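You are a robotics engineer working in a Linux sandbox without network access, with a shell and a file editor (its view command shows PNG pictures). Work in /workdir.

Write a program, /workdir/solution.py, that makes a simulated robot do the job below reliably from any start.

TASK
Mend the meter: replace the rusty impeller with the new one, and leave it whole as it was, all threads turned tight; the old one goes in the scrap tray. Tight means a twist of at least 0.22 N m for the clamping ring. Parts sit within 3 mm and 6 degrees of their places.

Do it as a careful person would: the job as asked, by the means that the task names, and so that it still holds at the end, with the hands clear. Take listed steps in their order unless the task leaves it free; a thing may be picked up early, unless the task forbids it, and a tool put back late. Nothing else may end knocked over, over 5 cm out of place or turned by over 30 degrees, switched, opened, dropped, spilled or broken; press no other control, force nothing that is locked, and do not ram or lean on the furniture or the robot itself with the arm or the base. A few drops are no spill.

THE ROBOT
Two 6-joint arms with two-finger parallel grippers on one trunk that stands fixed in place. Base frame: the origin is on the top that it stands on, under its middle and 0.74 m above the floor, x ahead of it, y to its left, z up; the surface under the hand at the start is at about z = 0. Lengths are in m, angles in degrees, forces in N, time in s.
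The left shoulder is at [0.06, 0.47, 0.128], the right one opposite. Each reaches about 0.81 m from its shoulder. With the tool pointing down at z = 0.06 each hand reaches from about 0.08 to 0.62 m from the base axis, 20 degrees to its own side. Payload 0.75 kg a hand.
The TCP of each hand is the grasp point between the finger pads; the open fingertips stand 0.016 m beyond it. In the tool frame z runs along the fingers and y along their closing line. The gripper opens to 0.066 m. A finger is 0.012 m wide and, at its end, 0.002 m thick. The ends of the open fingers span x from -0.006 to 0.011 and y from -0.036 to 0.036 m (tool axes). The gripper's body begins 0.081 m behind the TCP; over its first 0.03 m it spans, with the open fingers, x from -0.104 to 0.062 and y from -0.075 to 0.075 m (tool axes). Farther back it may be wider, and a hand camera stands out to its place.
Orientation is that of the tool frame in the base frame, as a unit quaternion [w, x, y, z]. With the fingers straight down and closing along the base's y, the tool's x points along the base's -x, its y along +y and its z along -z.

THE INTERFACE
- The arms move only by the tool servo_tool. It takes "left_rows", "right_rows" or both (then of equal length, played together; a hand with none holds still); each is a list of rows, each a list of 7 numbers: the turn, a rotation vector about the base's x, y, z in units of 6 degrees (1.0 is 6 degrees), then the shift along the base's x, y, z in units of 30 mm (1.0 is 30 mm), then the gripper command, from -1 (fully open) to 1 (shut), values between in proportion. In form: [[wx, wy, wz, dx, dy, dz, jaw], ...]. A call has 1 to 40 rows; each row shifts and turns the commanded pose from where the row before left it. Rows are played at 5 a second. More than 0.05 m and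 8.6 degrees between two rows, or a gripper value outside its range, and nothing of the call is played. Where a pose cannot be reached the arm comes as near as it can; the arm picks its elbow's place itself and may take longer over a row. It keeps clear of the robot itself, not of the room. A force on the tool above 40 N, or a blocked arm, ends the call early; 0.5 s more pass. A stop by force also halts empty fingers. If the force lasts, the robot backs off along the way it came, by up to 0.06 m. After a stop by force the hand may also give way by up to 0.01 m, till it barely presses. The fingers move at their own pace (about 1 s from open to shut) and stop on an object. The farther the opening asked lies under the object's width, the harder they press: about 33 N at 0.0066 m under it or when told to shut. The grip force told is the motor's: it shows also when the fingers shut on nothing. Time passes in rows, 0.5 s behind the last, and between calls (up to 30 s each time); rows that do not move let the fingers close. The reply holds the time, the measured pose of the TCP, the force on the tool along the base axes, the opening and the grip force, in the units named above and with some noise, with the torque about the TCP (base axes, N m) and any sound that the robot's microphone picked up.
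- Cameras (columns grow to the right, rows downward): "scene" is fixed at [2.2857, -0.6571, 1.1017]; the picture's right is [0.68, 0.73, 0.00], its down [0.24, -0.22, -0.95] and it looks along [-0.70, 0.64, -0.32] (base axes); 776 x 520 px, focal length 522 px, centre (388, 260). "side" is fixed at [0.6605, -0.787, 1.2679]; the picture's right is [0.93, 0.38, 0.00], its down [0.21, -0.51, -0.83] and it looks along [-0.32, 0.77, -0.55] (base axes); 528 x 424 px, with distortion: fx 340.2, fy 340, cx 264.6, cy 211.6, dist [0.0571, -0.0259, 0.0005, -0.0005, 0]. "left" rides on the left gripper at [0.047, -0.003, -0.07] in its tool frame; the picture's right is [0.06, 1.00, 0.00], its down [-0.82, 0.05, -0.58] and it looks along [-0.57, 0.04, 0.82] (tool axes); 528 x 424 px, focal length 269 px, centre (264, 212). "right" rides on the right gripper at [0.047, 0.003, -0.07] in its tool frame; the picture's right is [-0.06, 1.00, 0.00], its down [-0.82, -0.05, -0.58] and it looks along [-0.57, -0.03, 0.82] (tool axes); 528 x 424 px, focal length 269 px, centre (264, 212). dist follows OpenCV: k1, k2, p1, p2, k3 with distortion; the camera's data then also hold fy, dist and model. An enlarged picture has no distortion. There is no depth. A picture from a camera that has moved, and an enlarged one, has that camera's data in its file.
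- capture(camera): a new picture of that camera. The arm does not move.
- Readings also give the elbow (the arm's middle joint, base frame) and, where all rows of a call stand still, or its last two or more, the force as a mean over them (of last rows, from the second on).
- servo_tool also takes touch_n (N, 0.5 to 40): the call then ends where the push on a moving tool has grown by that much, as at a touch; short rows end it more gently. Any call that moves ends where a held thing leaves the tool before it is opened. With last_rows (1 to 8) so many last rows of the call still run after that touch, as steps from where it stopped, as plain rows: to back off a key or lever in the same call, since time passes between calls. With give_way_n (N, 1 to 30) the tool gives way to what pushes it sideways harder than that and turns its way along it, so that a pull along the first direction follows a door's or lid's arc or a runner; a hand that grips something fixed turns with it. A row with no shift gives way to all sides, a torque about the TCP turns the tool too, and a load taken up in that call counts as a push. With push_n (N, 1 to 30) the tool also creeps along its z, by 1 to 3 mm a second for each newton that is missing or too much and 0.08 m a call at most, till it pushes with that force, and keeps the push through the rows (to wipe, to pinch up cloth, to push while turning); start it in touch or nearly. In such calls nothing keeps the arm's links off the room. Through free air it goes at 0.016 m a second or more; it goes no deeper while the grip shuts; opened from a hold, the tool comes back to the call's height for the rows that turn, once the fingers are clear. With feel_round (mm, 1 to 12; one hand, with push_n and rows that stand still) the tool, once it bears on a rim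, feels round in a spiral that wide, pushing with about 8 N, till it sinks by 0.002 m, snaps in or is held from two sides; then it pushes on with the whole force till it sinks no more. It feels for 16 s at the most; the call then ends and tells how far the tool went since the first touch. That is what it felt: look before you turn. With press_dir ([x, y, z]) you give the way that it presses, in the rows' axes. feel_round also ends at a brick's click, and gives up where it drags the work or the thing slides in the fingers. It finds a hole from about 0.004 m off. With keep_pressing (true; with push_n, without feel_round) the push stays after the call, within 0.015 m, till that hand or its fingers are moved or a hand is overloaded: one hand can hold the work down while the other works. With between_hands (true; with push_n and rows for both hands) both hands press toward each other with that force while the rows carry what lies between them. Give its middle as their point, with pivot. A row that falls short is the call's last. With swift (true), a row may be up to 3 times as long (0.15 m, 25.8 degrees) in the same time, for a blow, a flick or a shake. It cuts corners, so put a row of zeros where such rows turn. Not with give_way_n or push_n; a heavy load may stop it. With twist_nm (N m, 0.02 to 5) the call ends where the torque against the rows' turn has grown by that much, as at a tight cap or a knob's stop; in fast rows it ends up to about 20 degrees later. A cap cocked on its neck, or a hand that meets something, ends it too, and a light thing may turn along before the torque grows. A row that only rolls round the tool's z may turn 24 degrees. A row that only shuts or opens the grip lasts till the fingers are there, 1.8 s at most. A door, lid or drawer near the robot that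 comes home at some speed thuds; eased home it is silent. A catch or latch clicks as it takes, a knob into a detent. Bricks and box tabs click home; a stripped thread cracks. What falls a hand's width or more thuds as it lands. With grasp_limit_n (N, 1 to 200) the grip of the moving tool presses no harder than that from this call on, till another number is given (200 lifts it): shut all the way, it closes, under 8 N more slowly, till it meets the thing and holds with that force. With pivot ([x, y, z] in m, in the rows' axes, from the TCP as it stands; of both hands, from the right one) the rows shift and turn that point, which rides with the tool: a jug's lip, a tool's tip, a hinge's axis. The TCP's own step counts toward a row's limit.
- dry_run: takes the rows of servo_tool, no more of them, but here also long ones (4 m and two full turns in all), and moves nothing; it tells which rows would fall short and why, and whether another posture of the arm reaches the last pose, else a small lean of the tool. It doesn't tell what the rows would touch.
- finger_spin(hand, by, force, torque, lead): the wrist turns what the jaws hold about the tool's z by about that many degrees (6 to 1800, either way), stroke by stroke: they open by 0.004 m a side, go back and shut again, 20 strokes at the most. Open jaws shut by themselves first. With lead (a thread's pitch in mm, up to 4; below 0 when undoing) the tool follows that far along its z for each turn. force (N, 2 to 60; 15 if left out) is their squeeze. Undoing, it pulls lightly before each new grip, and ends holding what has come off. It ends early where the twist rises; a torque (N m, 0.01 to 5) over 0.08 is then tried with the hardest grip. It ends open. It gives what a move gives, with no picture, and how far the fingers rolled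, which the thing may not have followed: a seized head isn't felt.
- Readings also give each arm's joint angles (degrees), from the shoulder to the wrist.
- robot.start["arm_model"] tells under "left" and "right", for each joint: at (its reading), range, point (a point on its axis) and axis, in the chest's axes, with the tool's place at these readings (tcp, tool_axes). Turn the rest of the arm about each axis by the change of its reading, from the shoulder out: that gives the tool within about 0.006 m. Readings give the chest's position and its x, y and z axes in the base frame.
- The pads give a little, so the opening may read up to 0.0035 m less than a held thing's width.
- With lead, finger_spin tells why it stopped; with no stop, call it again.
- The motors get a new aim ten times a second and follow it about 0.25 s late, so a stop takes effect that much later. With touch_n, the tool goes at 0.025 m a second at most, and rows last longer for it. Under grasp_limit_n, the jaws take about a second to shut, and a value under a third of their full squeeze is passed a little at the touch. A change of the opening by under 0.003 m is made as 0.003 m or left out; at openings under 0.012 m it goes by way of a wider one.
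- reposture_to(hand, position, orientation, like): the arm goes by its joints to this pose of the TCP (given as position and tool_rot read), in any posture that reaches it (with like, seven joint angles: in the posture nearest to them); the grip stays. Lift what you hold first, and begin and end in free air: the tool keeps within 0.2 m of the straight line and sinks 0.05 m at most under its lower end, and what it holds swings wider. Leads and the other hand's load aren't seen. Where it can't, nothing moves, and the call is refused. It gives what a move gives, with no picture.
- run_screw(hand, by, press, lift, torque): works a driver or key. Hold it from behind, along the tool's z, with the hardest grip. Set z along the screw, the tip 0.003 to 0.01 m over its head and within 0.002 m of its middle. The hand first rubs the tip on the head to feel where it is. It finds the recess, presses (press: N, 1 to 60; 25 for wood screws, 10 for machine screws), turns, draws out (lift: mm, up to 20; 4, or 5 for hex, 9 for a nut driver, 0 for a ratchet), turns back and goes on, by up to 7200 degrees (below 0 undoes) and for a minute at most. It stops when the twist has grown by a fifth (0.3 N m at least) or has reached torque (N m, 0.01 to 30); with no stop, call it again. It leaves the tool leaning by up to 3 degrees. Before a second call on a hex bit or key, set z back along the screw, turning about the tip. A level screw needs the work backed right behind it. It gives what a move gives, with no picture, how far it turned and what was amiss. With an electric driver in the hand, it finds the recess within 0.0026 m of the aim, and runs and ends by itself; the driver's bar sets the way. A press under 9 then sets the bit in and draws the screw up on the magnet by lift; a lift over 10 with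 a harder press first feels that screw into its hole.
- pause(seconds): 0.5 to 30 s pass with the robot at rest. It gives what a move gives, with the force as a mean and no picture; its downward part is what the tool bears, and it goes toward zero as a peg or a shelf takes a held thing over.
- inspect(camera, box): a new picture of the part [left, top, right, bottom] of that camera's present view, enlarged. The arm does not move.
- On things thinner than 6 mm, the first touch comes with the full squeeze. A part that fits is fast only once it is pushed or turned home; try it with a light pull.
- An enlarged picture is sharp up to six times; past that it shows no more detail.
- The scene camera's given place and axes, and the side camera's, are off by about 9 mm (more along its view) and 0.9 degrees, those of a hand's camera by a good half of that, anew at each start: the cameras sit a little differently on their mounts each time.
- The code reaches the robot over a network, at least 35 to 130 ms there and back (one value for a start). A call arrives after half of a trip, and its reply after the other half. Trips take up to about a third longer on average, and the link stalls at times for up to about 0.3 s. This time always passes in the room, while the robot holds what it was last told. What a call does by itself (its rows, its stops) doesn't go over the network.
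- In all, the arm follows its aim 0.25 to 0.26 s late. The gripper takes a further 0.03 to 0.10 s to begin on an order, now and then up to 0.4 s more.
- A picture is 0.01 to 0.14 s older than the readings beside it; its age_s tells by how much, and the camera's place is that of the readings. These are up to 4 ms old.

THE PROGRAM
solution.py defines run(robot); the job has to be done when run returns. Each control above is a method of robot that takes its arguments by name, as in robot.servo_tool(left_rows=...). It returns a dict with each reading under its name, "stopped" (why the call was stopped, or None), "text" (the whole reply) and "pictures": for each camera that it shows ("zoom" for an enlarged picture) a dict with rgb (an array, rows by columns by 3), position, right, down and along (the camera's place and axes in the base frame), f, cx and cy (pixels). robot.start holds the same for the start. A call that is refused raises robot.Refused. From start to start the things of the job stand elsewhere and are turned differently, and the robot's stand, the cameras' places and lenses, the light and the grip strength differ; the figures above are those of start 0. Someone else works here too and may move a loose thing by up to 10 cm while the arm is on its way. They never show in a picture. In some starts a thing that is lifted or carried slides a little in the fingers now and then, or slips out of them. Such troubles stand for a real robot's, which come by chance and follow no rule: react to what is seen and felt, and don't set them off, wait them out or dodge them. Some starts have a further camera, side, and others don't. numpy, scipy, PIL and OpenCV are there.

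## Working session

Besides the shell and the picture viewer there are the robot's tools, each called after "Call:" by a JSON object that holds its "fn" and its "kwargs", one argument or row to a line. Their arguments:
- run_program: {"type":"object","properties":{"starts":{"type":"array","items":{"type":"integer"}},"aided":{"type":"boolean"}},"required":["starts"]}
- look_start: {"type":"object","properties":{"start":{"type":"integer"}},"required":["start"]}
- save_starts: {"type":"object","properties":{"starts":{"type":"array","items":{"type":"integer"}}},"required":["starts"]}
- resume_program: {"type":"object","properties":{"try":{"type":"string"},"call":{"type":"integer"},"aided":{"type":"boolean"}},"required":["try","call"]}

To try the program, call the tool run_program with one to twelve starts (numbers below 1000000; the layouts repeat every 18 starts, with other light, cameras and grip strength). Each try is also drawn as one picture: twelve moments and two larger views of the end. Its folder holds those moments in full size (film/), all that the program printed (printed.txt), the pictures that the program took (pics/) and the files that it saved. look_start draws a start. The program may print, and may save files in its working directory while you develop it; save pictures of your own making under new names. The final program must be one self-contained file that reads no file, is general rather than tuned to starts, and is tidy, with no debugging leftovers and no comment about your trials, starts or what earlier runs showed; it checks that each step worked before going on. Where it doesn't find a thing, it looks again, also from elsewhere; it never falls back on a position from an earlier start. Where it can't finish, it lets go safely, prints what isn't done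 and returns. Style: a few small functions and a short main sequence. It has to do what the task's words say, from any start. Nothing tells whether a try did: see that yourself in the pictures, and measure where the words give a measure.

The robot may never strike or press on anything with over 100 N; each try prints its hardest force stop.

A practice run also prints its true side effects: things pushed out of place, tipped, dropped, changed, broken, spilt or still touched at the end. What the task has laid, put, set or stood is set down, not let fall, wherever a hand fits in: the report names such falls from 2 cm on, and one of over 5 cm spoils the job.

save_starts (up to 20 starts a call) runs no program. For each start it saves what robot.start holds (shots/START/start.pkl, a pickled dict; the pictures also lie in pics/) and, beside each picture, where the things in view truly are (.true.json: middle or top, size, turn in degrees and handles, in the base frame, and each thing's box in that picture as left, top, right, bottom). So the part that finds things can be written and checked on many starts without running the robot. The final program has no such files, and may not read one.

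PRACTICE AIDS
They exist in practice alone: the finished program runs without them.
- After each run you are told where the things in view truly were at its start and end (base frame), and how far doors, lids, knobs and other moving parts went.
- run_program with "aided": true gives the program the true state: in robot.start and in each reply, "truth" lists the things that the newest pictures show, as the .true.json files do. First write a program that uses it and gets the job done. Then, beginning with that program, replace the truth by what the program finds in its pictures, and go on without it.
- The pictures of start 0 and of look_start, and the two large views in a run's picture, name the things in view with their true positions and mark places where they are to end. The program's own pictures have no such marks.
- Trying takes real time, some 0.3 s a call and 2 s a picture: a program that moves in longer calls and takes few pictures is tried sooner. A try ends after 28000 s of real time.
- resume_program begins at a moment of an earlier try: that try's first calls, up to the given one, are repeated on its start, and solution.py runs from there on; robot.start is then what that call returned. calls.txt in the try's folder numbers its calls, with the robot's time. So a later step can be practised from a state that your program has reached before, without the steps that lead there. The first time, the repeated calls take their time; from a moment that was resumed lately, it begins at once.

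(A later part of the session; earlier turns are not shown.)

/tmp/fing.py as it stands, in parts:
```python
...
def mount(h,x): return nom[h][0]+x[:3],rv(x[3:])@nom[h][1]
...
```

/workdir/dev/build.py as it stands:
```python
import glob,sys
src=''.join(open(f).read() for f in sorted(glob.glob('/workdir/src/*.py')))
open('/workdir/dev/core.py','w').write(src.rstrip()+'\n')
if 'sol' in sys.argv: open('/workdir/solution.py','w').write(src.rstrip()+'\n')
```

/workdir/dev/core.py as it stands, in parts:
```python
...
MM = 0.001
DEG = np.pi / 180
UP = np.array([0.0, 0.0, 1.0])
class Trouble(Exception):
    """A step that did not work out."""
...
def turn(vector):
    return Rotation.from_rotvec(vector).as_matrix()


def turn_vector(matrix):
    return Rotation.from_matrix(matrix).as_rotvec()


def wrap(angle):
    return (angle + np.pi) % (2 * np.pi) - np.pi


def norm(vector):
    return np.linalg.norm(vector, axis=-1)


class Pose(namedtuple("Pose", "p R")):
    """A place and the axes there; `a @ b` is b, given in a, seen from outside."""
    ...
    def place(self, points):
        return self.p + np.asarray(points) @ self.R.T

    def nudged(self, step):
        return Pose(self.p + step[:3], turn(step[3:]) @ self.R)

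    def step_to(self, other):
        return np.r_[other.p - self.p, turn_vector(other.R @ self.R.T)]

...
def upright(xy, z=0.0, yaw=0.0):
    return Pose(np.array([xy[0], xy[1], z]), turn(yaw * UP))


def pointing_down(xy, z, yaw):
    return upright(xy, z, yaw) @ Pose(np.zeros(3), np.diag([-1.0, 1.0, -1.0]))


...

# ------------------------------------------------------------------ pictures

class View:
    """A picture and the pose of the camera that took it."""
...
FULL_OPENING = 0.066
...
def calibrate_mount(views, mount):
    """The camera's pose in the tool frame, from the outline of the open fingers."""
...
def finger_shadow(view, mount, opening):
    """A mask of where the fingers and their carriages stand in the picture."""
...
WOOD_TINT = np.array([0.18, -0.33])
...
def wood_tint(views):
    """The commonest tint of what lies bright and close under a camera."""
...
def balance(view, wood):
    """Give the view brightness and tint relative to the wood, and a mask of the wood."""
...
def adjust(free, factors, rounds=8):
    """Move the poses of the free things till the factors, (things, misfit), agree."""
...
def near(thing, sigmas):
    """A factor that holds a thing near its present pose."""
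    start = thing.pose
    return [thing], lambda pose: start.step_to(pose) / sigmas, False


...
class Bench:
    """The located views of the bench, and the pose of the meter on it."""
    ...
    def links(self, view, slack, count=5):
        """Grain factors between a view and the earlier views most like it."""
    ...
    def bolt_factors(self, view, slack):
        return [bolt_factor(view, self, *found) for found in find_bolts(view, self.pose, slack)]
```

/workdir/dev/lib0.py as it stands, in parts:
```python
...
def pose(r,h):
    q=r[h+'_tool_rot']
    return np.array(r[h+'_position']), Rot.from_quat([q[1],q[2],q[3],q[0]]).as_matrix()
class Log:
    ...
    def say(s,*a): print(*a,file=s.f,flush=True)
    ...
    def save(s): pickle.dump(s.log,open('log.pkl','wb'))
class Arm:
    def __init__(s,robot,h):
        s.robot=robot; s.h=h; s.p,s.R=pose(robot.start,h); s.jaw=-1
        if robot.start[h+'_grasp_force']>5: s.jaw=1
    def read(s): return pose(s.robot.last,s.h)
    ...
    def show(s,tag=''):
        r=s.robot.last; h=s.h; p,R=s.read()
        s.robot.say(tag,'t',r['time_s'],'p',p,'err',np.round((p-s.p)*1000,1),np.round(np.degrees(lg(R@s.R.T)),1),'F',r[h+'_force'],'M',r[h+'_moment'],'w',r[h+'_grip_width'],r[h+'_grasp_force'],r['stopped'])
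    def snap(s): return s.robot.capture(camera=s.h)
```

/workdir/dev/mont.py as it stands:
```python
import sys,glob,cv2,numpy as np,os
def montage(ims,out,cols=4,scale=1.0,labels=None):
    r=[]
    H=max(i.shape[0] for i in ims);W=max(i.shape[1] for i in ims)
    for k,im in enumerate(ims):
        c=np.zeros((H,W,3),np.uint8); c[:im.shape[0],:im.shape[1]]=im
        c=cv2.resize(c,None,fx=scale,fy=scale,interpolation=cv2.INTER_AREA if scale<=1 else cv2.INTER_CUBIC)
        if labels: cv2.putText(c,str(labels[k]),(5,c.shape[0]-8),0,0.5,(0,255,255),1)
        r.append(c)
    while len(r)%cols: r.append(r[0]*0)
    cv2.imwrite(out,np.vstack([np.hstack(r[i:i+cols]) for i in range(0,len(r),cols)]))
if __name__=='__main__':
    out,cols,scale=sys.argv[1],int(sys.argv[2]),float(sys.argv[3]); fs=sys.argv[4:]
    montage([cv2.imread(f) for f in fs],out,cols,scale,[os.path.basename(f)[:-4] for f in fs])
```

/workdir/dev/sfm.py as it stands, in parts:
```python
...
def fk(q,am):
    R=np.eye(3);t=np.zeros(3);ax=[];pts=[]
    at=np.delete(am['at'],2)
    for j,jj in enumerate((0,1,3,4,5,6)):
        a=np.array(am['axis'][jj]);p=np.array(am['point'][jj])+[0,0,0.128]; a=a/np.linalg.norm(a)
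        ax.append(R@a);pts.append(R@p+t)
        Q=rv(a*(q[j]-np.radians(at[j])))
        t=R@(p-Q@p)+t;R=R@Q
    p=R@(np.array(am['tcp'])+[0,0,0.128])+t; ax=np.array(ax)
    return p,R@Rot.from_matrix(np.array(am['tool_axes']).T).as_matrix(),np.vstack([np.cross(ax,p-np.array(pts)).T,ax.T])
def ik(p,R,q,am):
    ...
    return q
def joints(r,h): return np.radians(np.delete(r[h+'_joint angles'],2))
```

View /workdir/my/m.png

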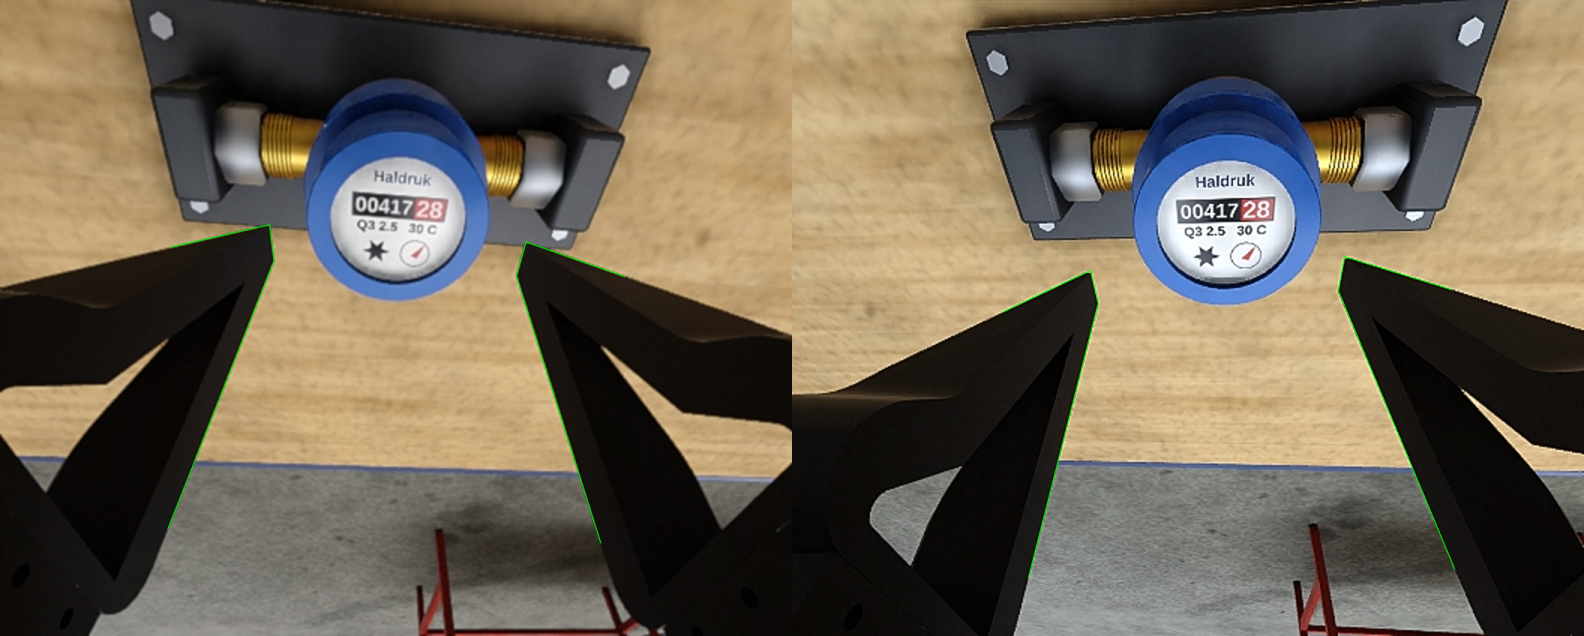

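```bash
cd /workdir; cat > src/40_arm.py <<'EOF'

# ------------------------------------------------------------------- the arms

JOINTS = [0, 1, 3, 4, 5, 6]
FRICTION_LAG = np.array([0.08, 0.42, 0.45, 0.05, 0.15, 0.3]) * DEG
SAG = np.array([0.0, -0.65, -0.9, 0.0, 0.2, 0.0]) * DEG
STIFFNESS = np.array([190.0, 150.0, 127.0, 20.0, 20.0, 15.0])
ERROR_SPREAD = np.r_[np.full(6, 3 * DEG), np.repeat([1.5 * MM, 0.4 * DEG, 4 * MM, 0.6 * DEG], 3)]
ERROR_NOISE = np.repeat([0.5 * MM, 0.12 * DEG], 3)


class Chain:
    """The kinematics of one arm."""

    def __init__(self, model, chest):
        self.at = np.radians(model["at"])[JOINTS]
        self.points = np.array(model["point"])[JOINTS] + chest
        self.axes = np.array(model["axis"])[JOINTS]
        self.axes /= norm(self.axes)[:, None]
        tool_axes = Rotation.from_matrix(np.transpose(model["tool_axes"])).as_matrix()
        self.tool = Pose(model["tcp"] + chest, tool_axes)
        self.shoulder = self.points[1]

    def forward(self, joints):
        """The tool's pose and its Jacobian."""
        link, axes, points = upright([0, 0]), [], []
        for axis, point, spin in zip(self.axes, self.points, turn(self.axes * (joints - self.at)[:, None])):
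            axes.append(link.R @ axis)
            points.append(link.place(point))
            link = link @ Pose(point - spin @ point, spin)
        tool = link @ self.tool
        return tool, np.vstack([np.cross(axes, tool.p - np.array(points)).T, np.transpose(axes)])

    def inverse(self, pose, joints):
        for _ in range(30):
            tool, jacobian = self.forward(joints)
            change = np.linalg.solve(jacobian, tool.step_to(pose))
            joints = joints + change / max(1, abs(change).max() / 0.5)
            if abs(change).max() < 1e-4:
                return joints
        raise Trouble("a place lies out of the arm's reach")

    def bearing(self, xy):
        return np.arctan2(xy[1] - self.shoulder[1], xy[0] - self.shoulder[0])


class Arm:
    """One arm with its gripper and camera. Its poses are true ones, not readings."""

    def __init__(self, robot, name):
        self.robot, self.name = robot, name
        self.chain = Chain(robot.start["arm_model"][name], np.array(robot.start["chest position"]))
        self.samples = []
        self.model = np.zeros(len(ERROR_SPREAD))
        self.lag = np.zeros(6)
        self.jaw = -1.0
        self.read(robot.start)
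        self.mount = self.told_mount = self.told.inverse() @ View(robot.start["pictures"][name]).told
        self.wood = WOOD_TINT

    def read(self, reply):
        w, x, y, z = reply[self.name + "_tool_rot"]
        self.told = Pose(np.array(reply[self.name + "_position"]), Rotation.from_quat([x, y, z, w]).as_matrix())
        self.joints = self.chain.inverse(self.told, np.radians(reply[self.name + "_joint angles"])[JOINTS])
        self.opening = reply[self.name + "_grip_width"]
        self.force = np.array(reply[self.name + "_force"])
        self.moment = np.array(reply[self.name + "_moment"])
        self.reply = reply

    def error_terms(self, joints):
        """How offsets of the joints, of the tool and of the arm's foot displace the tool."""
        tool, jacobian = self.chain.forward(joints)
        foot = np.eye(6)
        foot[:3, 3:] = np.cross(np.eye(3), tool.p - self.chain.shoulder).T
        return np.hstack([jacobian, np.kron(np.eye(2), tool.R), foot]) * ERROR_SPREAD

    def learn(self, views):
        """Refit the model of the readings' error to views that have been located."""
        for view in views:
            told = view.told @ self.told_mount.inverse()
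            error = told.step_to(view.pose @ self.mount.inverse())
            self.samples.append((view.joints, self.error_terms(view.joints), error))
        terms = np.vstack([terms / ERROR_NOISE[:, None] for _, terms, _ in self.samples])
        errors = np.concatenate([error / ERROR_NOISE for _, _, error in self.samples])
        self.model = np.linalg.solve(terms.T @ terms + np.eye(len(self.model)), terms.T @ errors)

    def error(self, joints):
        error = self.error_terms(joints) @ self.model
        for last_joints, terms, last_error in self.samples[-1:]:
            closeness = np.exp(-norm((joints - last_joints) / [0.4, 0.4, 0.6, 0.4, 0.8, 2.0]) ** 2)
            error = error + closeness * (last_error - terms @ self.model)
        return error

    @property
    def pose(self):
        return self.told.nudged(self.error(self.joints))

    def joints_for(self, pose, joints):
        for _ in range(2):
            joints = self.chain.inverse(pose.nudged(-self.error(joints)), joints)
        return joints

    def path(self, target, speed):
        """Joint angles, one set a row, along a straight way that the wrist can roll."""
        start = self.pose
        rolls = [wrap(pose.yaw - self.chain.bearing(pose.p)) + self.chain.bearing(pose.p) for pose in (start, target)]
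        roll = (rolls[1] - rolls[0]) * UP
        lean = turn_vector(turn(-roll) @ target.R @ start.R.T)
        count = int(np.ceil(max(norm(target.p - start.p) / (0.2 * speed), (norm(roll) + norm(lean)) / (7 * DEG), 1)))
        path = [self.joints]
        for share in np.arange(1, count + 1) / count:
            pose = Pose(start.p + share * (target.p - start.p), turn(share * roll) @ turn(share * lean) @ start.R)
            path.append(self.joints_for(pose, path[-1]))
        return path

    def play(self, aims, **options):
        """Send joint aims as rows; the first is the aim that the arm already has."""
        poses = [self.chain.forward(aim + SAG)[0] for aim in aims]
        steps = [a.step_to(b) for a, b in zip(poses, poses[1:])]
        rows = [[*(step[3:] / (6 * DEG)).tolist(), *(step[:3] / 0.03).tolist(), self.jaw] for step in steps]
        for first in range(0, len(rows), 40):
            self.read(self.robot.servo_tool(**{self.name + "_rows": rows[first:first + 40]}, **options))
            if self.reply["stopped"]:
                break

    def glide(self, target, speed=0.15, **options):
        """One straight move, with each joint's aim leading it by its friction."""
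        path = self.path(target, speed)
        lag, aims = self.lag, [self.joints + self.lag]
        for before, after in zip(path, path[1:]):
            lag = np.clip(lag + 8 * (after - before), -FRICTION_LAG, FRICTION_LAG)
            aims.append(after + lag)
        self.play(aims, **options)
        self.lag = np.clip(aims[-1] - self.joints, -FRICTION_LAG, FRICTION_LAG)
        moved = (abs(self.joints - path[0]) > 0.15 * DEG) & (abs(lag) == FRICTION_LAG)
        self.lag[moved] = lag[moved]

    def settle(self, target, within=0.6 * MM, tries=5):
        """Go to a pose and correct till the readings agree with it."""
        for _ in range(tries):
            miss = self.pose.step_to(target)
            if norm(miss[:2]) < within and abs(miss[2]) < 2 * within and norm(miss[3:]) < 1000 * within * DEG:
                break
            self.glide(target, 0.1)

    def set_opening(self, opening, **options):
        self.jaw = float(1 - 2 * opening / FULL_OPENING)
        self.play([self.joints] * 3, **options)

    def picture(self):
        """A picture from the hand, posed by the error model."""
        view = View(self.robot.capture(camera=self.name)["pictures"][self.name])
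        view.joints = self.joints
        view.pose = (view.told @ self.told_mount.inverse()).nudged(self.error(self.joints)) @ self.mount
        balance(view, self.wood)
        view.clear = 1 - finger_shadow(view, self.mount, self.opening)
        return view

EOF
python3 dev/build.py
cat > dev/exp.py <<'EOF'
import sys; sys.path.insert(0,'/workdir/dev')
from core import *
from lib0 import Log
np.set_printoptions(precision=4, suppress=True, linewidth=200)
U=np.repeat([1000,57.3],3)
def show(a,tag='',t=None):
    r=a.reply; a.robot.say(tag,'t',r['time_s'],'p',a.pose.p,'yaw',round(a.pose.yaw/DEG,1),'miss',np.round(a.pose.step_to(t)*U,1) if t is not None else '','F',a.force,'M',a.moment,'w',a.opening,r[a.name+'_grasp_force'],r['stopped'] or '',r.get('sound',''))
def look(a,B,tag=''):
    v=a.picture(); p0=v.pose; F=B.links(v,.03)+B.bolt_factors(v,.006)
    cov=adjust([v],F+[near(v,np.repeat([.004,1.5*DEG],3))]); a.learn([v])
    if v.grain: B.views.append(v)
    a.robot.log[-1]['pose']=tuple(v.pose); a.robot.log[-1]['mount']=tuple(a.mount); a.robot.log[-1]['wood']=a.wood; a.robot.log[-1]['meter']=tuple(B.pose)
    a.robot.say('  look',tag,len(a.robot.log)-1,len(F),np.round(p0.step_to(v.pose)*U,2),'sd',np.round(np.sqrt(np.diag(cov))*U,2))
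    return v
def truth(robot,tag=''):
    r=[e for e in robot.log if e['r'].get('truth')][-1]['r']
    for t in r['truth']:
        if 'centre' in t and t['name'] not in('scrap tray','water meter leaflet'): robot.say('    ',tag,t['name'],t['centre'],t['size'],t['yaw'],t['tilt'],t['foot_top_z'])
def setup(robot,h='right',M=(.245,0)):
    a=Arm(robot,h); o=Arm(robot,'left' if h=='right' else 'right'); s=1 if h=='left' else -1
    o.glide(pointing_down((.3,-.45*s),.32,0))
    V=[]
    for xy,z,yaw in(((.25,.2*s),.3,0),((.25,.2*s),.3,-90*s),((M[0]-.04,M[1]),.2,0),(M,.15,0)):
        a.glide(pointing_down(xy,z,yaw*DEG)); V.append(a.picture())
    a.wood=wood_tint(V); m=calibrate_mount(V,a.mount); B=Bench(); B.pose=upright(M,0,np.pi/2); F=[near(B,np.full(6,1e-5))]
    for v in V:
        balance(v,a.wood); v.pose=v.pose@a.mount.inverse()@m; v.clear=1-finger_shadow(v,m,.066)
        F+=B.links(v,.06)+[near(v,np.repeat([.006,.1],3))]; B.views.append(v)
    a.mount=m; adjust(V,F); FB=[f for v in V for f in B.bolt_factors(v,.012)]; adjust(V,F+FB); a.learn(V)
    robot.say('bolts',len(FB),'mount',np.round(a.told_mount.step_to(m)*U,1),'err',np.round(a.error(a.joints)*U,1))
    return a,B
def main(go):
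    def run(robot):
        robot=Log(robot)
        try: go(robot)
        finally: robot.save()
    return run
EOF
cat > solution.py <<'EOF'
import sys; sys.path.insert(0,'/workdir/dev')
from exp import *
@main
def run(robot):
    a,B=setup(robot); M=(.245,0)
    def to(xy,z,yaw=0,speed=.1,n=1):
        t=pointing_down(xy,z,yaw*DEG)
        for i in range(n):
            a.glide(t,speed); show(a,'to',t)
    to(M,.135,n=3); look(a,B)
    to(M,.115); to(M,.105); to(M,.1,n=2); look(a,B)
    a.set_opening(0); show(a,'shut'); look(a,B)
    for z in (.103,.106,.11,.115,.12,.13,.14,.16): to(M,z)
    look(a,B); truth(robot)
    to(M,.18); look(a,B); truth(robot)
    S=(.34,-.16)
    to(S,.18); look(a,B); to(S,.07,n=2); look(a,B); truth(robot)
    for z in (.06,.055,.052,.049,.046): to(S,z)
    a.set_opening(.066); to(S,.1); look(a,B); to(S,.16); truth(robot)
    to((.2,0),.16); look(a,B); to(M,.135); look(a,B); truth(robot); to((.245,-.13),.13,90); to((.245,-.13),.09,90); look(a,B)
    robot.inspect(camera='right',box=[150,150,380,400])
EOF
```

```text
(no output)
```

Call:
{"fn": "run_program", "kwargs": {
  "starts": [0],
  "aided": true
}}

```text
start 0: the program ran to its end; ended at 53 s after 53 calls; force stops 0; side effects: none; picture: runs/006_start0/film.png
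truly, at the start (base frame, m): new impeller middle [0.141, -0.167, 0.025], turned 99.0 degrees; meter register middle [0.245, 0.0, 0.087], turned 90.0 degrees; meter hood middle [0.245, 0.0, 0.077], turned 90.0 degrees; scrap top [0.02, 0.14, 0.004], turned 90.0 degrees; scrap tray middle [0.02, 0.14, 0.015], turned 90.0 degrees
truly, at the end (base frame, m): new impeller middle [0.141, -0.167, 0.025], turned 99.0 degrees; meter register middle [0.245, 0.0, 0.087], turned 90.0 degrees; clamping ring middle [0.245, 0.0, 0.066], turned 90.0 degrees; meter hood middle [0.341, -0.161, 0.027], turned 90.0 degrees; scrap top [0.02, 0.14, 0.004], turned 90.0 degrees; scrap tray middle [0.02, 0.14, 0.015], turned 90.0 degrees; water meter leaflet middle [-0.184, -0.03, 0.133], turned 90.0 degrees
```

```bash
cd /workdir; d=$(ls -d runs/* | tail -1); cat $d/log.txt | cut -c1-220; python3 dev/mont.py my/m.png 4 0.75 $(ls $d/pics/*.png | tail -12)
```

```text
bolts 10 mount [-7.2 -3.  -0.7  0.2  0.5  0. ] err [-2.1  1.5  0.4  1.7  0.7  2.8]
to t 13.7 p [0.2455 0.0003 0.1363] yaw 0.0 miss [-0.5 -0.3 -1.3 -0.3 -0.  -0. ] F [1.9 1.7 3.1] M [-0.08  0.14  0.1 ] w 0.066 0.0  
to t 14.5 p [ 0.2454 -0.0016  0.1334] yaw -0.2 miss [-0.4  1.6  1.6  0.4 -0.2  0.2] F [-0.3 -3.   1.5] M [0.12 0.04 0.09] w 0.066 0.0  
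to t 15.3 p [0.2465 0.0005 0.1371] yaw 0.2 miss [-1.5 -0.5 -2.1 -0.1  0.1 -0.2] F [-3.  -8.1 -2.7] M [-0.08  0.06 -0.11] w 0.066 0.1  
  look  13 6 [-0.07 -0.08 -0.12 -0.11  0.04 -0.  ] sd [0.08 0.13 0.07 0.02 0.02 0.01]
to t 16.6 p [0.2454 0.0003 0.1137] yaw -0.3 miss [-0.4 -0.3  1.3 -0.   0.1  0.3] F [1.6 3.5 4. ] M [-0.14  0.02  0.12] w 0.066 0.1  
to t 17.4 p [ 0.2445 -0.0005  0.1054] yaw -0.0 miss [ 0.5  0.5 -0.4 -0.   0.1  0. ] F [0.8 3.3 3.5] M [-0.15  0.01 -0.12] w 0.066 0.0  
to t 18.1 p [0.2447 0.0003 0.0994] yaw 0.2 miss [ 0.3 -0.3  0.6 -0.   0.1 -0.2] F [1.5 2.1 3.3] M [-0.11  0.01 -0.09] w 0.066 0.1  
to t 18.9 p [ 0.2444 -0.0009  0.0993] yaw -0.0 miss [ 0.6  0.9  0.7  0.2 -0.2  0. ] F [ -4.3 -12.4  -2.6] M [ 0.11 -0.12  0.13] w 0.066 0.1  
  look  18 5 [-0.22  0.66  0.15  0.1  -0.01  0.07] sd [0.09 0.14 0.09 0.02 0.02 0.02]
shut t 20.9 p [0.2443 0.     0.0994] yaw 0.1 miss  F [-2.4 -7.  -0.8] M [0.12 0.05 0.  ] w 0.0548 32.9  
  look  20 6 [ 0.07 -0.02 -0.1   0.   -0.02 -0.01] sd [0.08 0.14 0.08 0.02 0.02 0.02]
to t 22.0 p [ 0.2443 -0.      0.0993] yaw 0.0 miss [ 0.7  0.   3.7  0.2 -0.  -0. ] F [-2.4 -7.2 -9.9] M [ 0.39 -0.23  0.03] w 0.0548 33.2  
to t 22.7 p [ 0.2437 -0.0006  0.1047] yaw -0.1 miss [ 1.3  0.6  1.3  0.4 -0.3  0.1] F [-0.4 -0.4 -4.2] M [-0.1   0.05 -0.02] w 0.0548 32.7  
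to t 23.5 p [0.2444 0.0003 0.1086] yaw -0.0 miss [ 0.6 -0.3  1.4  0.3 -0.2  0. ] F [ 0.5 -1.1 -4.8] M [ 0.13  0.01 -0.02] w 0.0548 32.9  
to t 24.3 p [0.2444 0.0012 0.1155] yaw 0.5 miss [ 0.6 -1.2 -0.5 -0.1 -0.1 -0.5] F [ 0.6  1.8 -3.7] M [ 0.04 -0.03 -0.09] w 0.0548 33.1  
to t 25.1 p [0.2449 0.0005 0.1198] yaw -0.4 miss [ 0.1 -0.5  0.2 -0.3 -0.   0.4] F [-0.2 -0.8 -4.9] M [0.11 0.03 0.1 ] w 0.0548 33.5  
to t 25.8 p [ 0.2456 -0.0009  0.1297] yaw -0.2 miss [-0.6  0.9  0.3  0.2  0.2  0.2] F [ 0.4 -0.7 -4.9] M [ 0.13  0.02 -0.1 ] w 0.0548 33.6  
to t 26.6 p [0.245  0.0006 0.1415] yaw 0.2 miss [ 0.  -0.6 -1.5 -0.1 -0.  -0.2] F [-1.1 -1.8 -4.7] M [ 0.07 -0.09 -0.14] w 0.0548 33.2  
to t 27.4 p [0.245  0.0009 0.1614] yaw 0.1 miss [-0.  -0.9 -1.4 -0.2  0.1 -0.1] F [-1.4 -4.2 -4.8] M [0.08 0.01 0.11] w 0.0548 33.1  
  look  29 7 [-0.15 -0.47 -0.81  0.01 -0.   -0.05] sd [0.07 0.14 0.05 0.02 0.01 0.01]
      new impeller [0.141, -0.167, 0.025] [0.035, 0.036, 0.05] 99.0 0 [0.0, 0.05]
      meter register [0.245, 0.0, 0.087] [0.048, 0.048, 0.026] 90.0 0 [0.074, 0.1]
      clamping ring [0.245, 0.0, 0.066] [0.058, 0.058, 0.016] 90.0 0 [0.058, 0.074]
      meter hood [0.246, 0.0, 0.14] [0.065, 0.065, 0.054] 90.0 0 [0.112, 0.167]
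to t 28.5 p [ 0.2447 -0.0009  0.1802] yaw -0.2 miss [ 0.3  0.9 -0.2 -0.   0.2  0.2] F [ -6.  -12.4  -4.5] M [ 0.06 -0.07  0.12] w 0.0548 32.7  
  look  31 9 [ 0.09 -0.4   0.31  0.04 -0.01 -0.  ] sd [0.07 0.13 0.05 0.02 0.01 0.01]
      new impeller [0.141, -0.167, 0.025] [0.035, 0.036, 0.05] 99.0 0 [0.0, 0.05]
      meter register [0.245, 0.0, 0.087] [0.048, 0.048, 0.026] 90.0 0 [0.074, 0.1]
      clamping ring [0.245, 0.0, 0.066] [0.058, 0.058, 0.016] 90.0 0 [0.058, 0.074]
      meter hood [0.246, -0.001, 0.159] [0.065, 0.065, 0.054] 90.0 0 [0.132, 0.186]
to t 31.4 p [ 0.34   -0.1593  0.1829] yaw 0.1 miss [ 0.  -0.7 -2.9 -0.2 -0.  -0.1] F [7.8 9.3 1.9] M [-0.05  0.14 -0.14] w 0.0548 32.2  
  look  33 5 [-0.42  0.54 -0.01 -0.04  0.07 -0.02] sd [0.26 0.16 0.07 0.03 0.06 0.01]
to t 33.5 p [ 0.3405 -0.1599  0.0729] yaw 0.0 miss [-0.5 -0.1 -2.9 -0.5  0.1 -0. ] F [1.2 1.1 3.6] M [-0.04  0.13  0.1 ] w 0.0548 32.4  
to t 34.4 p [ 0.3402 -0.1623  0.0672] yaw -0.4 miss [-0.2  2.3  2.8  0.6 -0.3  0.4] F [-3.4 -5.1 -0.4] M [0.   0.03 0.06] w 0.0548 33.1  
  look  36 5 [ 0.09  0.58  0.53 -0.1   0.04  0.09] sd [0.09 0.21 0.08 0.06 0.03 0.02]
      new impeller [0.141, -0.167, 0.025] [0.035, 0.036, 0.05] 99.0 0 [0.0, 0.05]
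      meter register [0.245, 0.0, 0.087] [0.048, 0.048, 0.026] 90.0 0 [0.074, 0.1]
      meter hood [0.341, -0.163, 0.045] [0.065, 0.065, 0.054] 90.0 1 [0.018, 0.072]
to t 35.5 p [ 0.3411 -0.159   0.062 ] yaw 0.2 miss [-1.1 -1.  -2.  -0.2  0.1 -0.2] F [1.4 1.  3.1] M [-0.11  0.03 -0.1 ] w 0.0548 32.7  
to t 36.3 p [ 0.3405 -0.1598  0.0554] yaw 0.2 miss [-0.5 -0.2 -0.4 -0.2  0.1 -0.2] F [1.7 2.2 2.9] M [-0.08  0.07 -0.01] w 0.0548 33.1  
to t 37.0 p [ 0.3404 -0.1599  0.0516] yaw -0.2 miss [-0.4 -0.1  0.4 -0.3  0.1  0.2] F [2.2 0.6 3.9] M [-0.11  0.08  0.11] w 0.0548 32.9  
to t 37.8 p [ 0.3404 -0.1607  0.0501] yaw -0.2 miss [-0.4  0.7 -1.1  0.2  0.2  0.2] F [-1.8 -3.7  3.6] M [0.2  0.08 0.04] w 0.0548 32.6  
to t 38.5 p [ 0.3406 -0.1607  0.0499] yaw -0.2 miss [-0.6  0.7 -3.9  0.2  0.3  0.2] F [ 2.9  1.6 13.1] M [-0.33  0.28 -0.11] w 0.0548 33.1  
to t 41.7 p [ 0.3375 -0.1614  0.0907] yaw 0.1 miss [ 2.5  1.4  9.3  0.3 -0.6 -0.1] F [-1.1 -0.6 -5.8] M [ 0.01 -0.1  -0.06] w 0.0658 0.0  
  look  44 5 [-0.03 -0.23 -0.35  0.1  -0.05 -0.01] sd [0.06 0.11 0.05 0.03 0.02 0.01]
to t 43.4 p [ 0.3402 -0.1581  0.1598] yaw 0.1 miss [-0.2 -1.9  0.2  0.1 -0.2 -0.1] F [-0.8 -0.6 -5.1] M [ 0.13 -0.05 -0.02] w 0.0658 0.1  
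      new impeller [0.141, -0.167, 0.025] [0.035, 0.036, 0.05] 99.0 0 [0.0, 0.05]
      meter register [0.245, 0.0, 0.087] [0.048, 0.048, 0.026] 90.0 0 [0.074, 0.1]
      meter hood [0.341, -0.161, 0.027] [0.065, 0.065, 0.054] 90.0 0 [0.0, 0.054]
to t 46.2 p [ 0.1987 -0.0008  0.1622] yaw 0.3 miss [ 1.3  0.8 -2.2 -0.4  0.2 -0.3] F [ -3.9 -15.1  -4.8] M [0.13 0.02 0.13] w 0.0658 0.0  
  look  47 7 [ 0.2  -0.11  0.12  0.08 -0.02  0.03] sd [0.05 0.11 0.05 0.02 0.01 0.01]
to t 47.7 p [0.2456 0.0022 0.1354] yaw 0.1 miss [-0.6 -2.2 -0.4  0.1  0.2 -0.1] F [ -6.1 -15.   -4.3] M [ 0.11 -0.13 -0.1 ] w 0.0658 0.0  
  look  49 7 [ 0.1   0.01  0.19 -0.06  0.02 -0.03] sd [0.06 0.1  0.05 0.02 0.01 0.01]
      new impeller [0.141, -0.167, 0.025] [0.035, 0.036, 0.05] 99.0 0 [0.0, 0.05]
      meter register [0.245, 0.0, 0.087] [0.048, 0.048, 0.026] 90.0 0 [0.074, 0.1]
      clamping ring [0.245, 0.0, 0.066] [0.058, 0.058, 0.016] 90.0 0 [0.058, 0.074]
      meter hood [0.341, -0.161, 0.027] [0.065, 0.065, 0.054] 90.0 0 [0.0, 0.054]
to t 51.3 p [ 0.2446 -0.1289  0.1305] yaw 90.0 miss [ 0.4 -1.1 -0.5  0.1 -0.1  0. ] F [ 4.2  9.3 -0.4] M [ 0.08 -0.13 -0.09] w 0.0658 0.1  
to t 52.4 p [ 0.2448 -0.1313  0.0929] yaw 89.9 miss [ 0.2  1.3 -2.9 -0.5  0.1  0.1] F [-0.3  2.1  4.1] M [-0.18 -0.01 -0.05] w 0.0658 0.1  
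  look  52 7 [-0.42  0.66  0.91  0.05 -0.09  0.02] sd [0.11 0.09 0.1  0.03 0.03 0.01]
```

View /workdir/my/m.png

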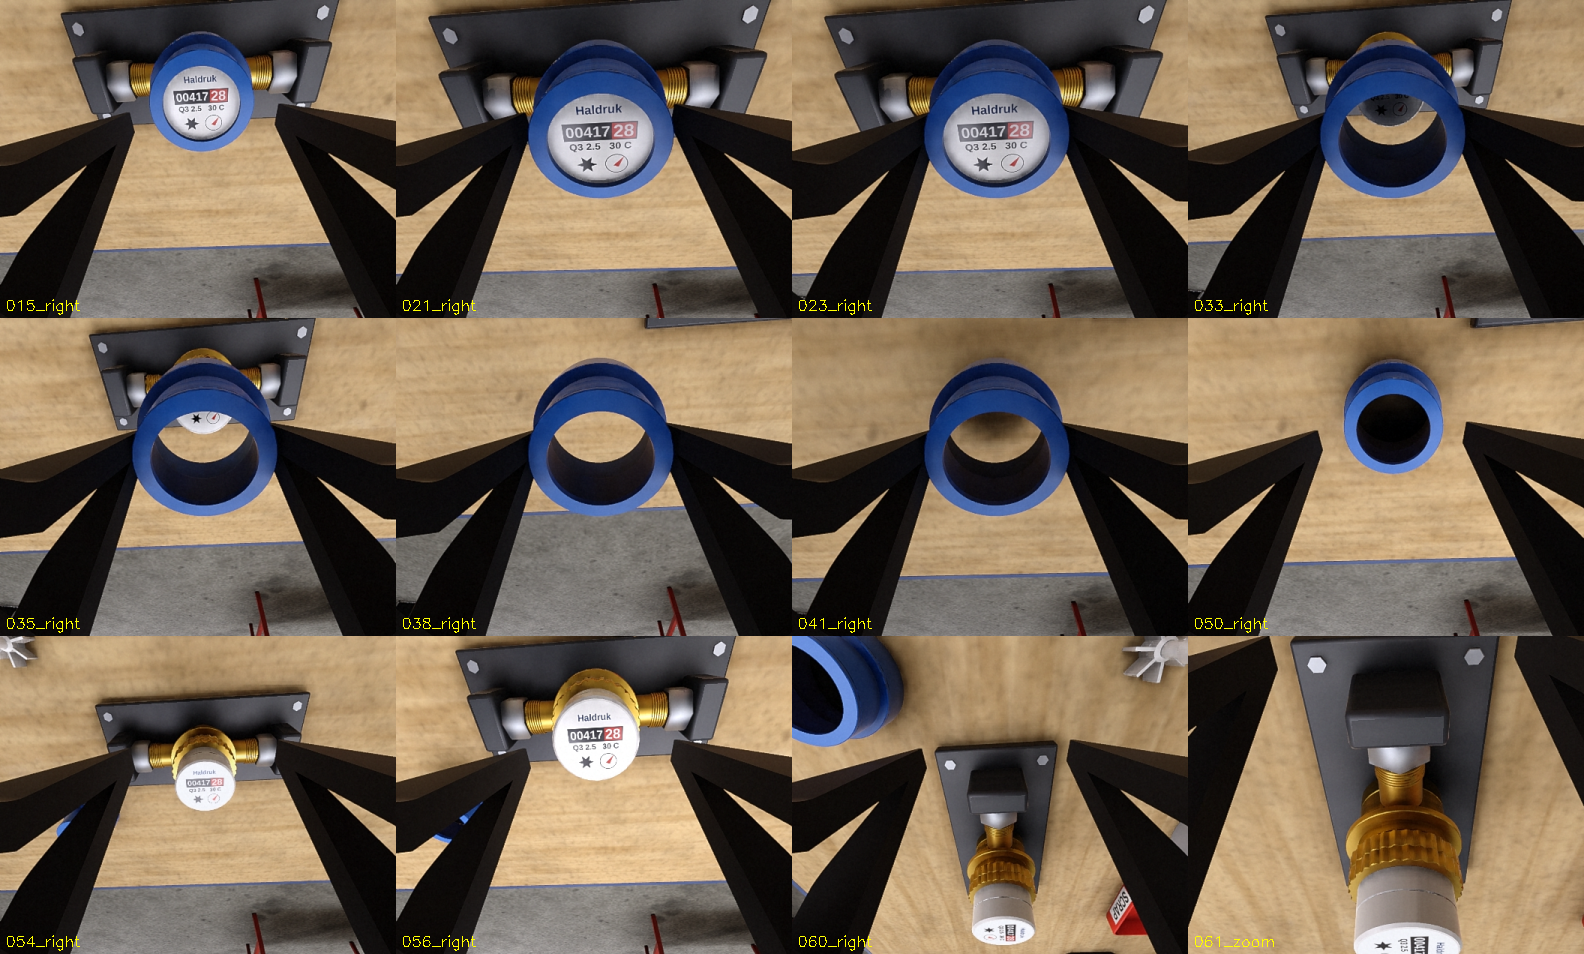

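```bash
cd /workdir; ls; ls src dev runs; cat src/10_geometry.py src/20_view.py src/25_fingers.py
```

```text
dev
my
pics
runs
shots
solution.py
src
start0
dev:
__pycache__
build.py
core.py
exp.py
lib0.py
mont.py
sfm.py

runs:
002_start0
003_start0
004_start0
005_start1
005_start4
005_start7
006_start0

src:
10_geometry.py
20_view.py
25_fingers.py
30_bench.py
40_arm.py
"""Mend the water meter: swap its rusty impeller for the new one.

The hand cameras are calibrated on the fingers and located on the grain of the
bench, which tells where each hand truly is. The meter is taken apart onto free
bench, the impellers are swapped, and the parts go back in reverse order.
Lengths are in metres and angles in radians unless a name says otherwise.
"""
from collections import namedtuple

import cv2
import numpy as np
from scipy.ndimage import map_coordinates
from scipy.optimize import least_squares
from scipy.spatial.transform import Rotation

MM = 0.001
DEG = np.pi / 180
UP = np.array([0.0, 0.0, 1.0])


class Trouble(Exception):
    """A step that did not work out."""


# ------------------------------------------------------------------ geometry

def turn(vector):
    return Rotation.from_rotvec(vector).as_matrix()


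def turn_vector(matrix):
    return Rotation.from_matrix(matrix).as_rotvec()


def wrap(angle):
    return (angle + np.pi) % (2 * np.pi) - np.pi


def norm(vector):
    return np.linalg.norm(vector, axis=-1)


class Pose(namedtuple("Pose", "p R")):
    """A place and the axes there; `a @ b` is b, given in a, seen from outside."""

    def __matmul__(self, other):
        return Pose(self.p + self.R @ other.p, self.R @ other.R)

    def inverse(self):
        return Pose(-self.R.T @ self.p, self.R.T)

    def place(self, points):
        return self.p + np.asarray(points) @ self.R.T

    def nudged(self, step):
        return Pose(self.p + step[:3], turn(step[3:]) @ self.R)

    def step_to(self, other):
        return np.r_[other.p - self.p, turn_vector(other.R @ self.R.T)]

    def raised(self, height):
        return Pose(self.p + height * UP, self.R)

    @property
    def yaw(self):
        return np.arctan2(-self.R[0, 1], self.R[1, 1])


def upright(xy, z=0.0, yaw=0.0):
    return Pose(np.array([xy[0], xy[1], z]), turn(yaw * UP))


def pointing_down(xy, z, yaw):
    return upright(xy, z, yaw) @ Pose(np.zeros(3), np.diag([-1.0, 1.0, -1.0]))


def circle(radius, z, count=48):
    angles = np.arange(count) * 2 * np.pi / count
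    return np.c_[radius * np.cos(angles), radius * np.sin(angles), np.full(count, z)]


# ------------------------------------------------------------------ pictures

class View:
    """A picture and the pose of the camera that took it."""

    def __init__(self, picture, pose=None):
        self.rgb = picture["rgb"]
        self.f = picture["f"]
        self.centre = np.array([picture["cx"], picture["cy"]]) - 0.5
        axes = np.array([picture["right"], picture["down"], picture["along"]]).T
        self.told = Pose(np.array(picture["position"]), Rotation.from_matrix(axes).as_matrix())
        self.pose = pose or self.told
        self.clear = np.ones(self.rgb.shape[:2], np.uint8)

    def pixels(self, points, pose=None):
        pose = pose or self.pose
        local = (points - pose.p) @ pose.R
        return local[..., :2] / np.maximum(local[..., 2:], 1e-4) * self.f + self.centre

    def on_plane(self, pixels, z, pose=None):
        pose = pose or self.pose
        pixels = np.atleast_2d(pixels)
        rays = np.c_[(pixels - self.centre) / self.f, np.ones(len(pixels))] @ pose.R.T
        return pose.p + rays * ((z - pose.p[2]) / rays[:, 2:])

    def sample(self, image, points):
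        """The image at a grid of 3-D points; zero outside the picture."""
        pixels = np.clip(self.pixels(points), -99, 9999).astype(np.float32)
        return cv2.remap(image, pixels[..., 0], pixels[..., 1], cv2.INTER_LINEAR)

    def edges(self, image, pixels, normals, reach, signed=False):
        """The strongest edge within reach along each normal: its offset and strength."""
        offsets = np.arange(-reach, reach + 0.01, 0.25)
        spots = pixels[:, None] + offsets[:, None] * normals[:, None]
        spots = spots.astype(np.float32)
        slope = np.gradient(cv2.remap(image, spots[..., 0], spots[..., 1], cv2.INTER_CUBIC), 0.25, axis=1)
        slope = slope if signed else norm(slope)
        best = slope.argmax(axis=1)
        inside = (best > 0) & (best < len(offsets) - 1)
        return offsets[best], slope.max(axis=1) * inside


def grid(centre, half, step, z=0.0):
    """Points of a level square; rows run along y and columns along x."""
    ticks = np.arange(-half, half + step / 2, step)
    x, y = np.meshgrid(centre[0] + ticks, centre[1] + ticks)
    return np.stack([x, y, np.full_like(x, z)], axis=-1)


def blur(image, sigma):
    return cv2.GaussianBlur(image.astype(np.float32), (0, 0), sigma)


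def disc(radius):
    return cv2.getStructuringElement(cv2.MORPH_ELLIPSE, (2 * radius + 1,) * 2)


# ------------------------------------------------ the fingers in their camera

FULL_OPENING = 0.066
FINGER_OUTLINE = np.array([[13.2, 12.2, -10.0], [8.35, 0.03, 15.6], [-1.5, -0.27, 15.0], [-23.5, 5.8, -45.0]]) * MM


def finger_points(points, side, opening):
    return (points + [0, opening / 2, 0]) * [1, side, 1]


def calibrate_mount(views, mount):
    """The camera's pose in the tool frame, from the outline of the open fingers."""
    view = views[0]
    image = blur(np.percentile([each.rgb.mean(axis=2) for each in views], 80, axis=0), 0.7)
    lines = [(side, finger_points(FINGER_OUTLINE[i:i + 2], side, FULL_OPENING)) for side in (-1, 1) for i in range(3)]

    def across(side, ends):
        along = (ends[1] - ends[0]) / norm(ends[1] - ends[0])
        return side * np.array([-along[1], along[0]])

    def misfit(step, found):
        errors = [step / np.repeat([20 * MM, 2 * DEG], 3)]
        for (side, line), spots in zip(lines, found):
            ends = view.pixels(line, mount.nudged(step))
            errors.append((spots - ends[0]) @ across(side, ends))
        return np.concatenate(errors)

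    step = np.zeros(6)
    for reach in (45, 35, 25, 15, 8, 4, 3):
        found = []
        for side, line in lines:
            ends = view.pixels(line, mount.nudged(step))
            spots = np.linspace(*ends, 24)[4:-4]
            spots = spots[(abs(spots - view.centre) < view.centre - 12).all(axis=1)]
            normals = np.tile(across(side, ends), (len(spots), 1))
            offsets, strength = view.edges(image, spots, normals, reach, signed=True)
            found.append((spots + offsets[:, None] * normals)[strength > 5])
        fit = least_squares(misfit, step, args=(found,), loss="cauchy", f_scale=reach / 6, x_scale=0.01)
        step = fit.x
    if len(fit.fun) < 50 or np.median(abs(fit.fun)) > 0.5:
        raise Trouble("a hand camera does not show its fingers clearly")
    return mount.nudged(step)


def finger_shadow(view, mount, opening):
    """A mask of where the fingers and their carriages stand in the picture."""
    mask = np.zeros(view.rgb.shape[:2], np.uint8)
    carriage = np.array([[-40, 10, -62], [18, 120, -55], [26, 120, -36], [24, 16, -36]]) * MM
    for side in (-1, 1):
        outline = view.pixels(finger_points(np.vstack([FINGER_OUTLINE, carriage]), side, opening), mount)
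        cv2.fillPoly(mask, [outline.round().astype(np.int32)], 1)
    return cv2.dilate(mask, disc(3))
```

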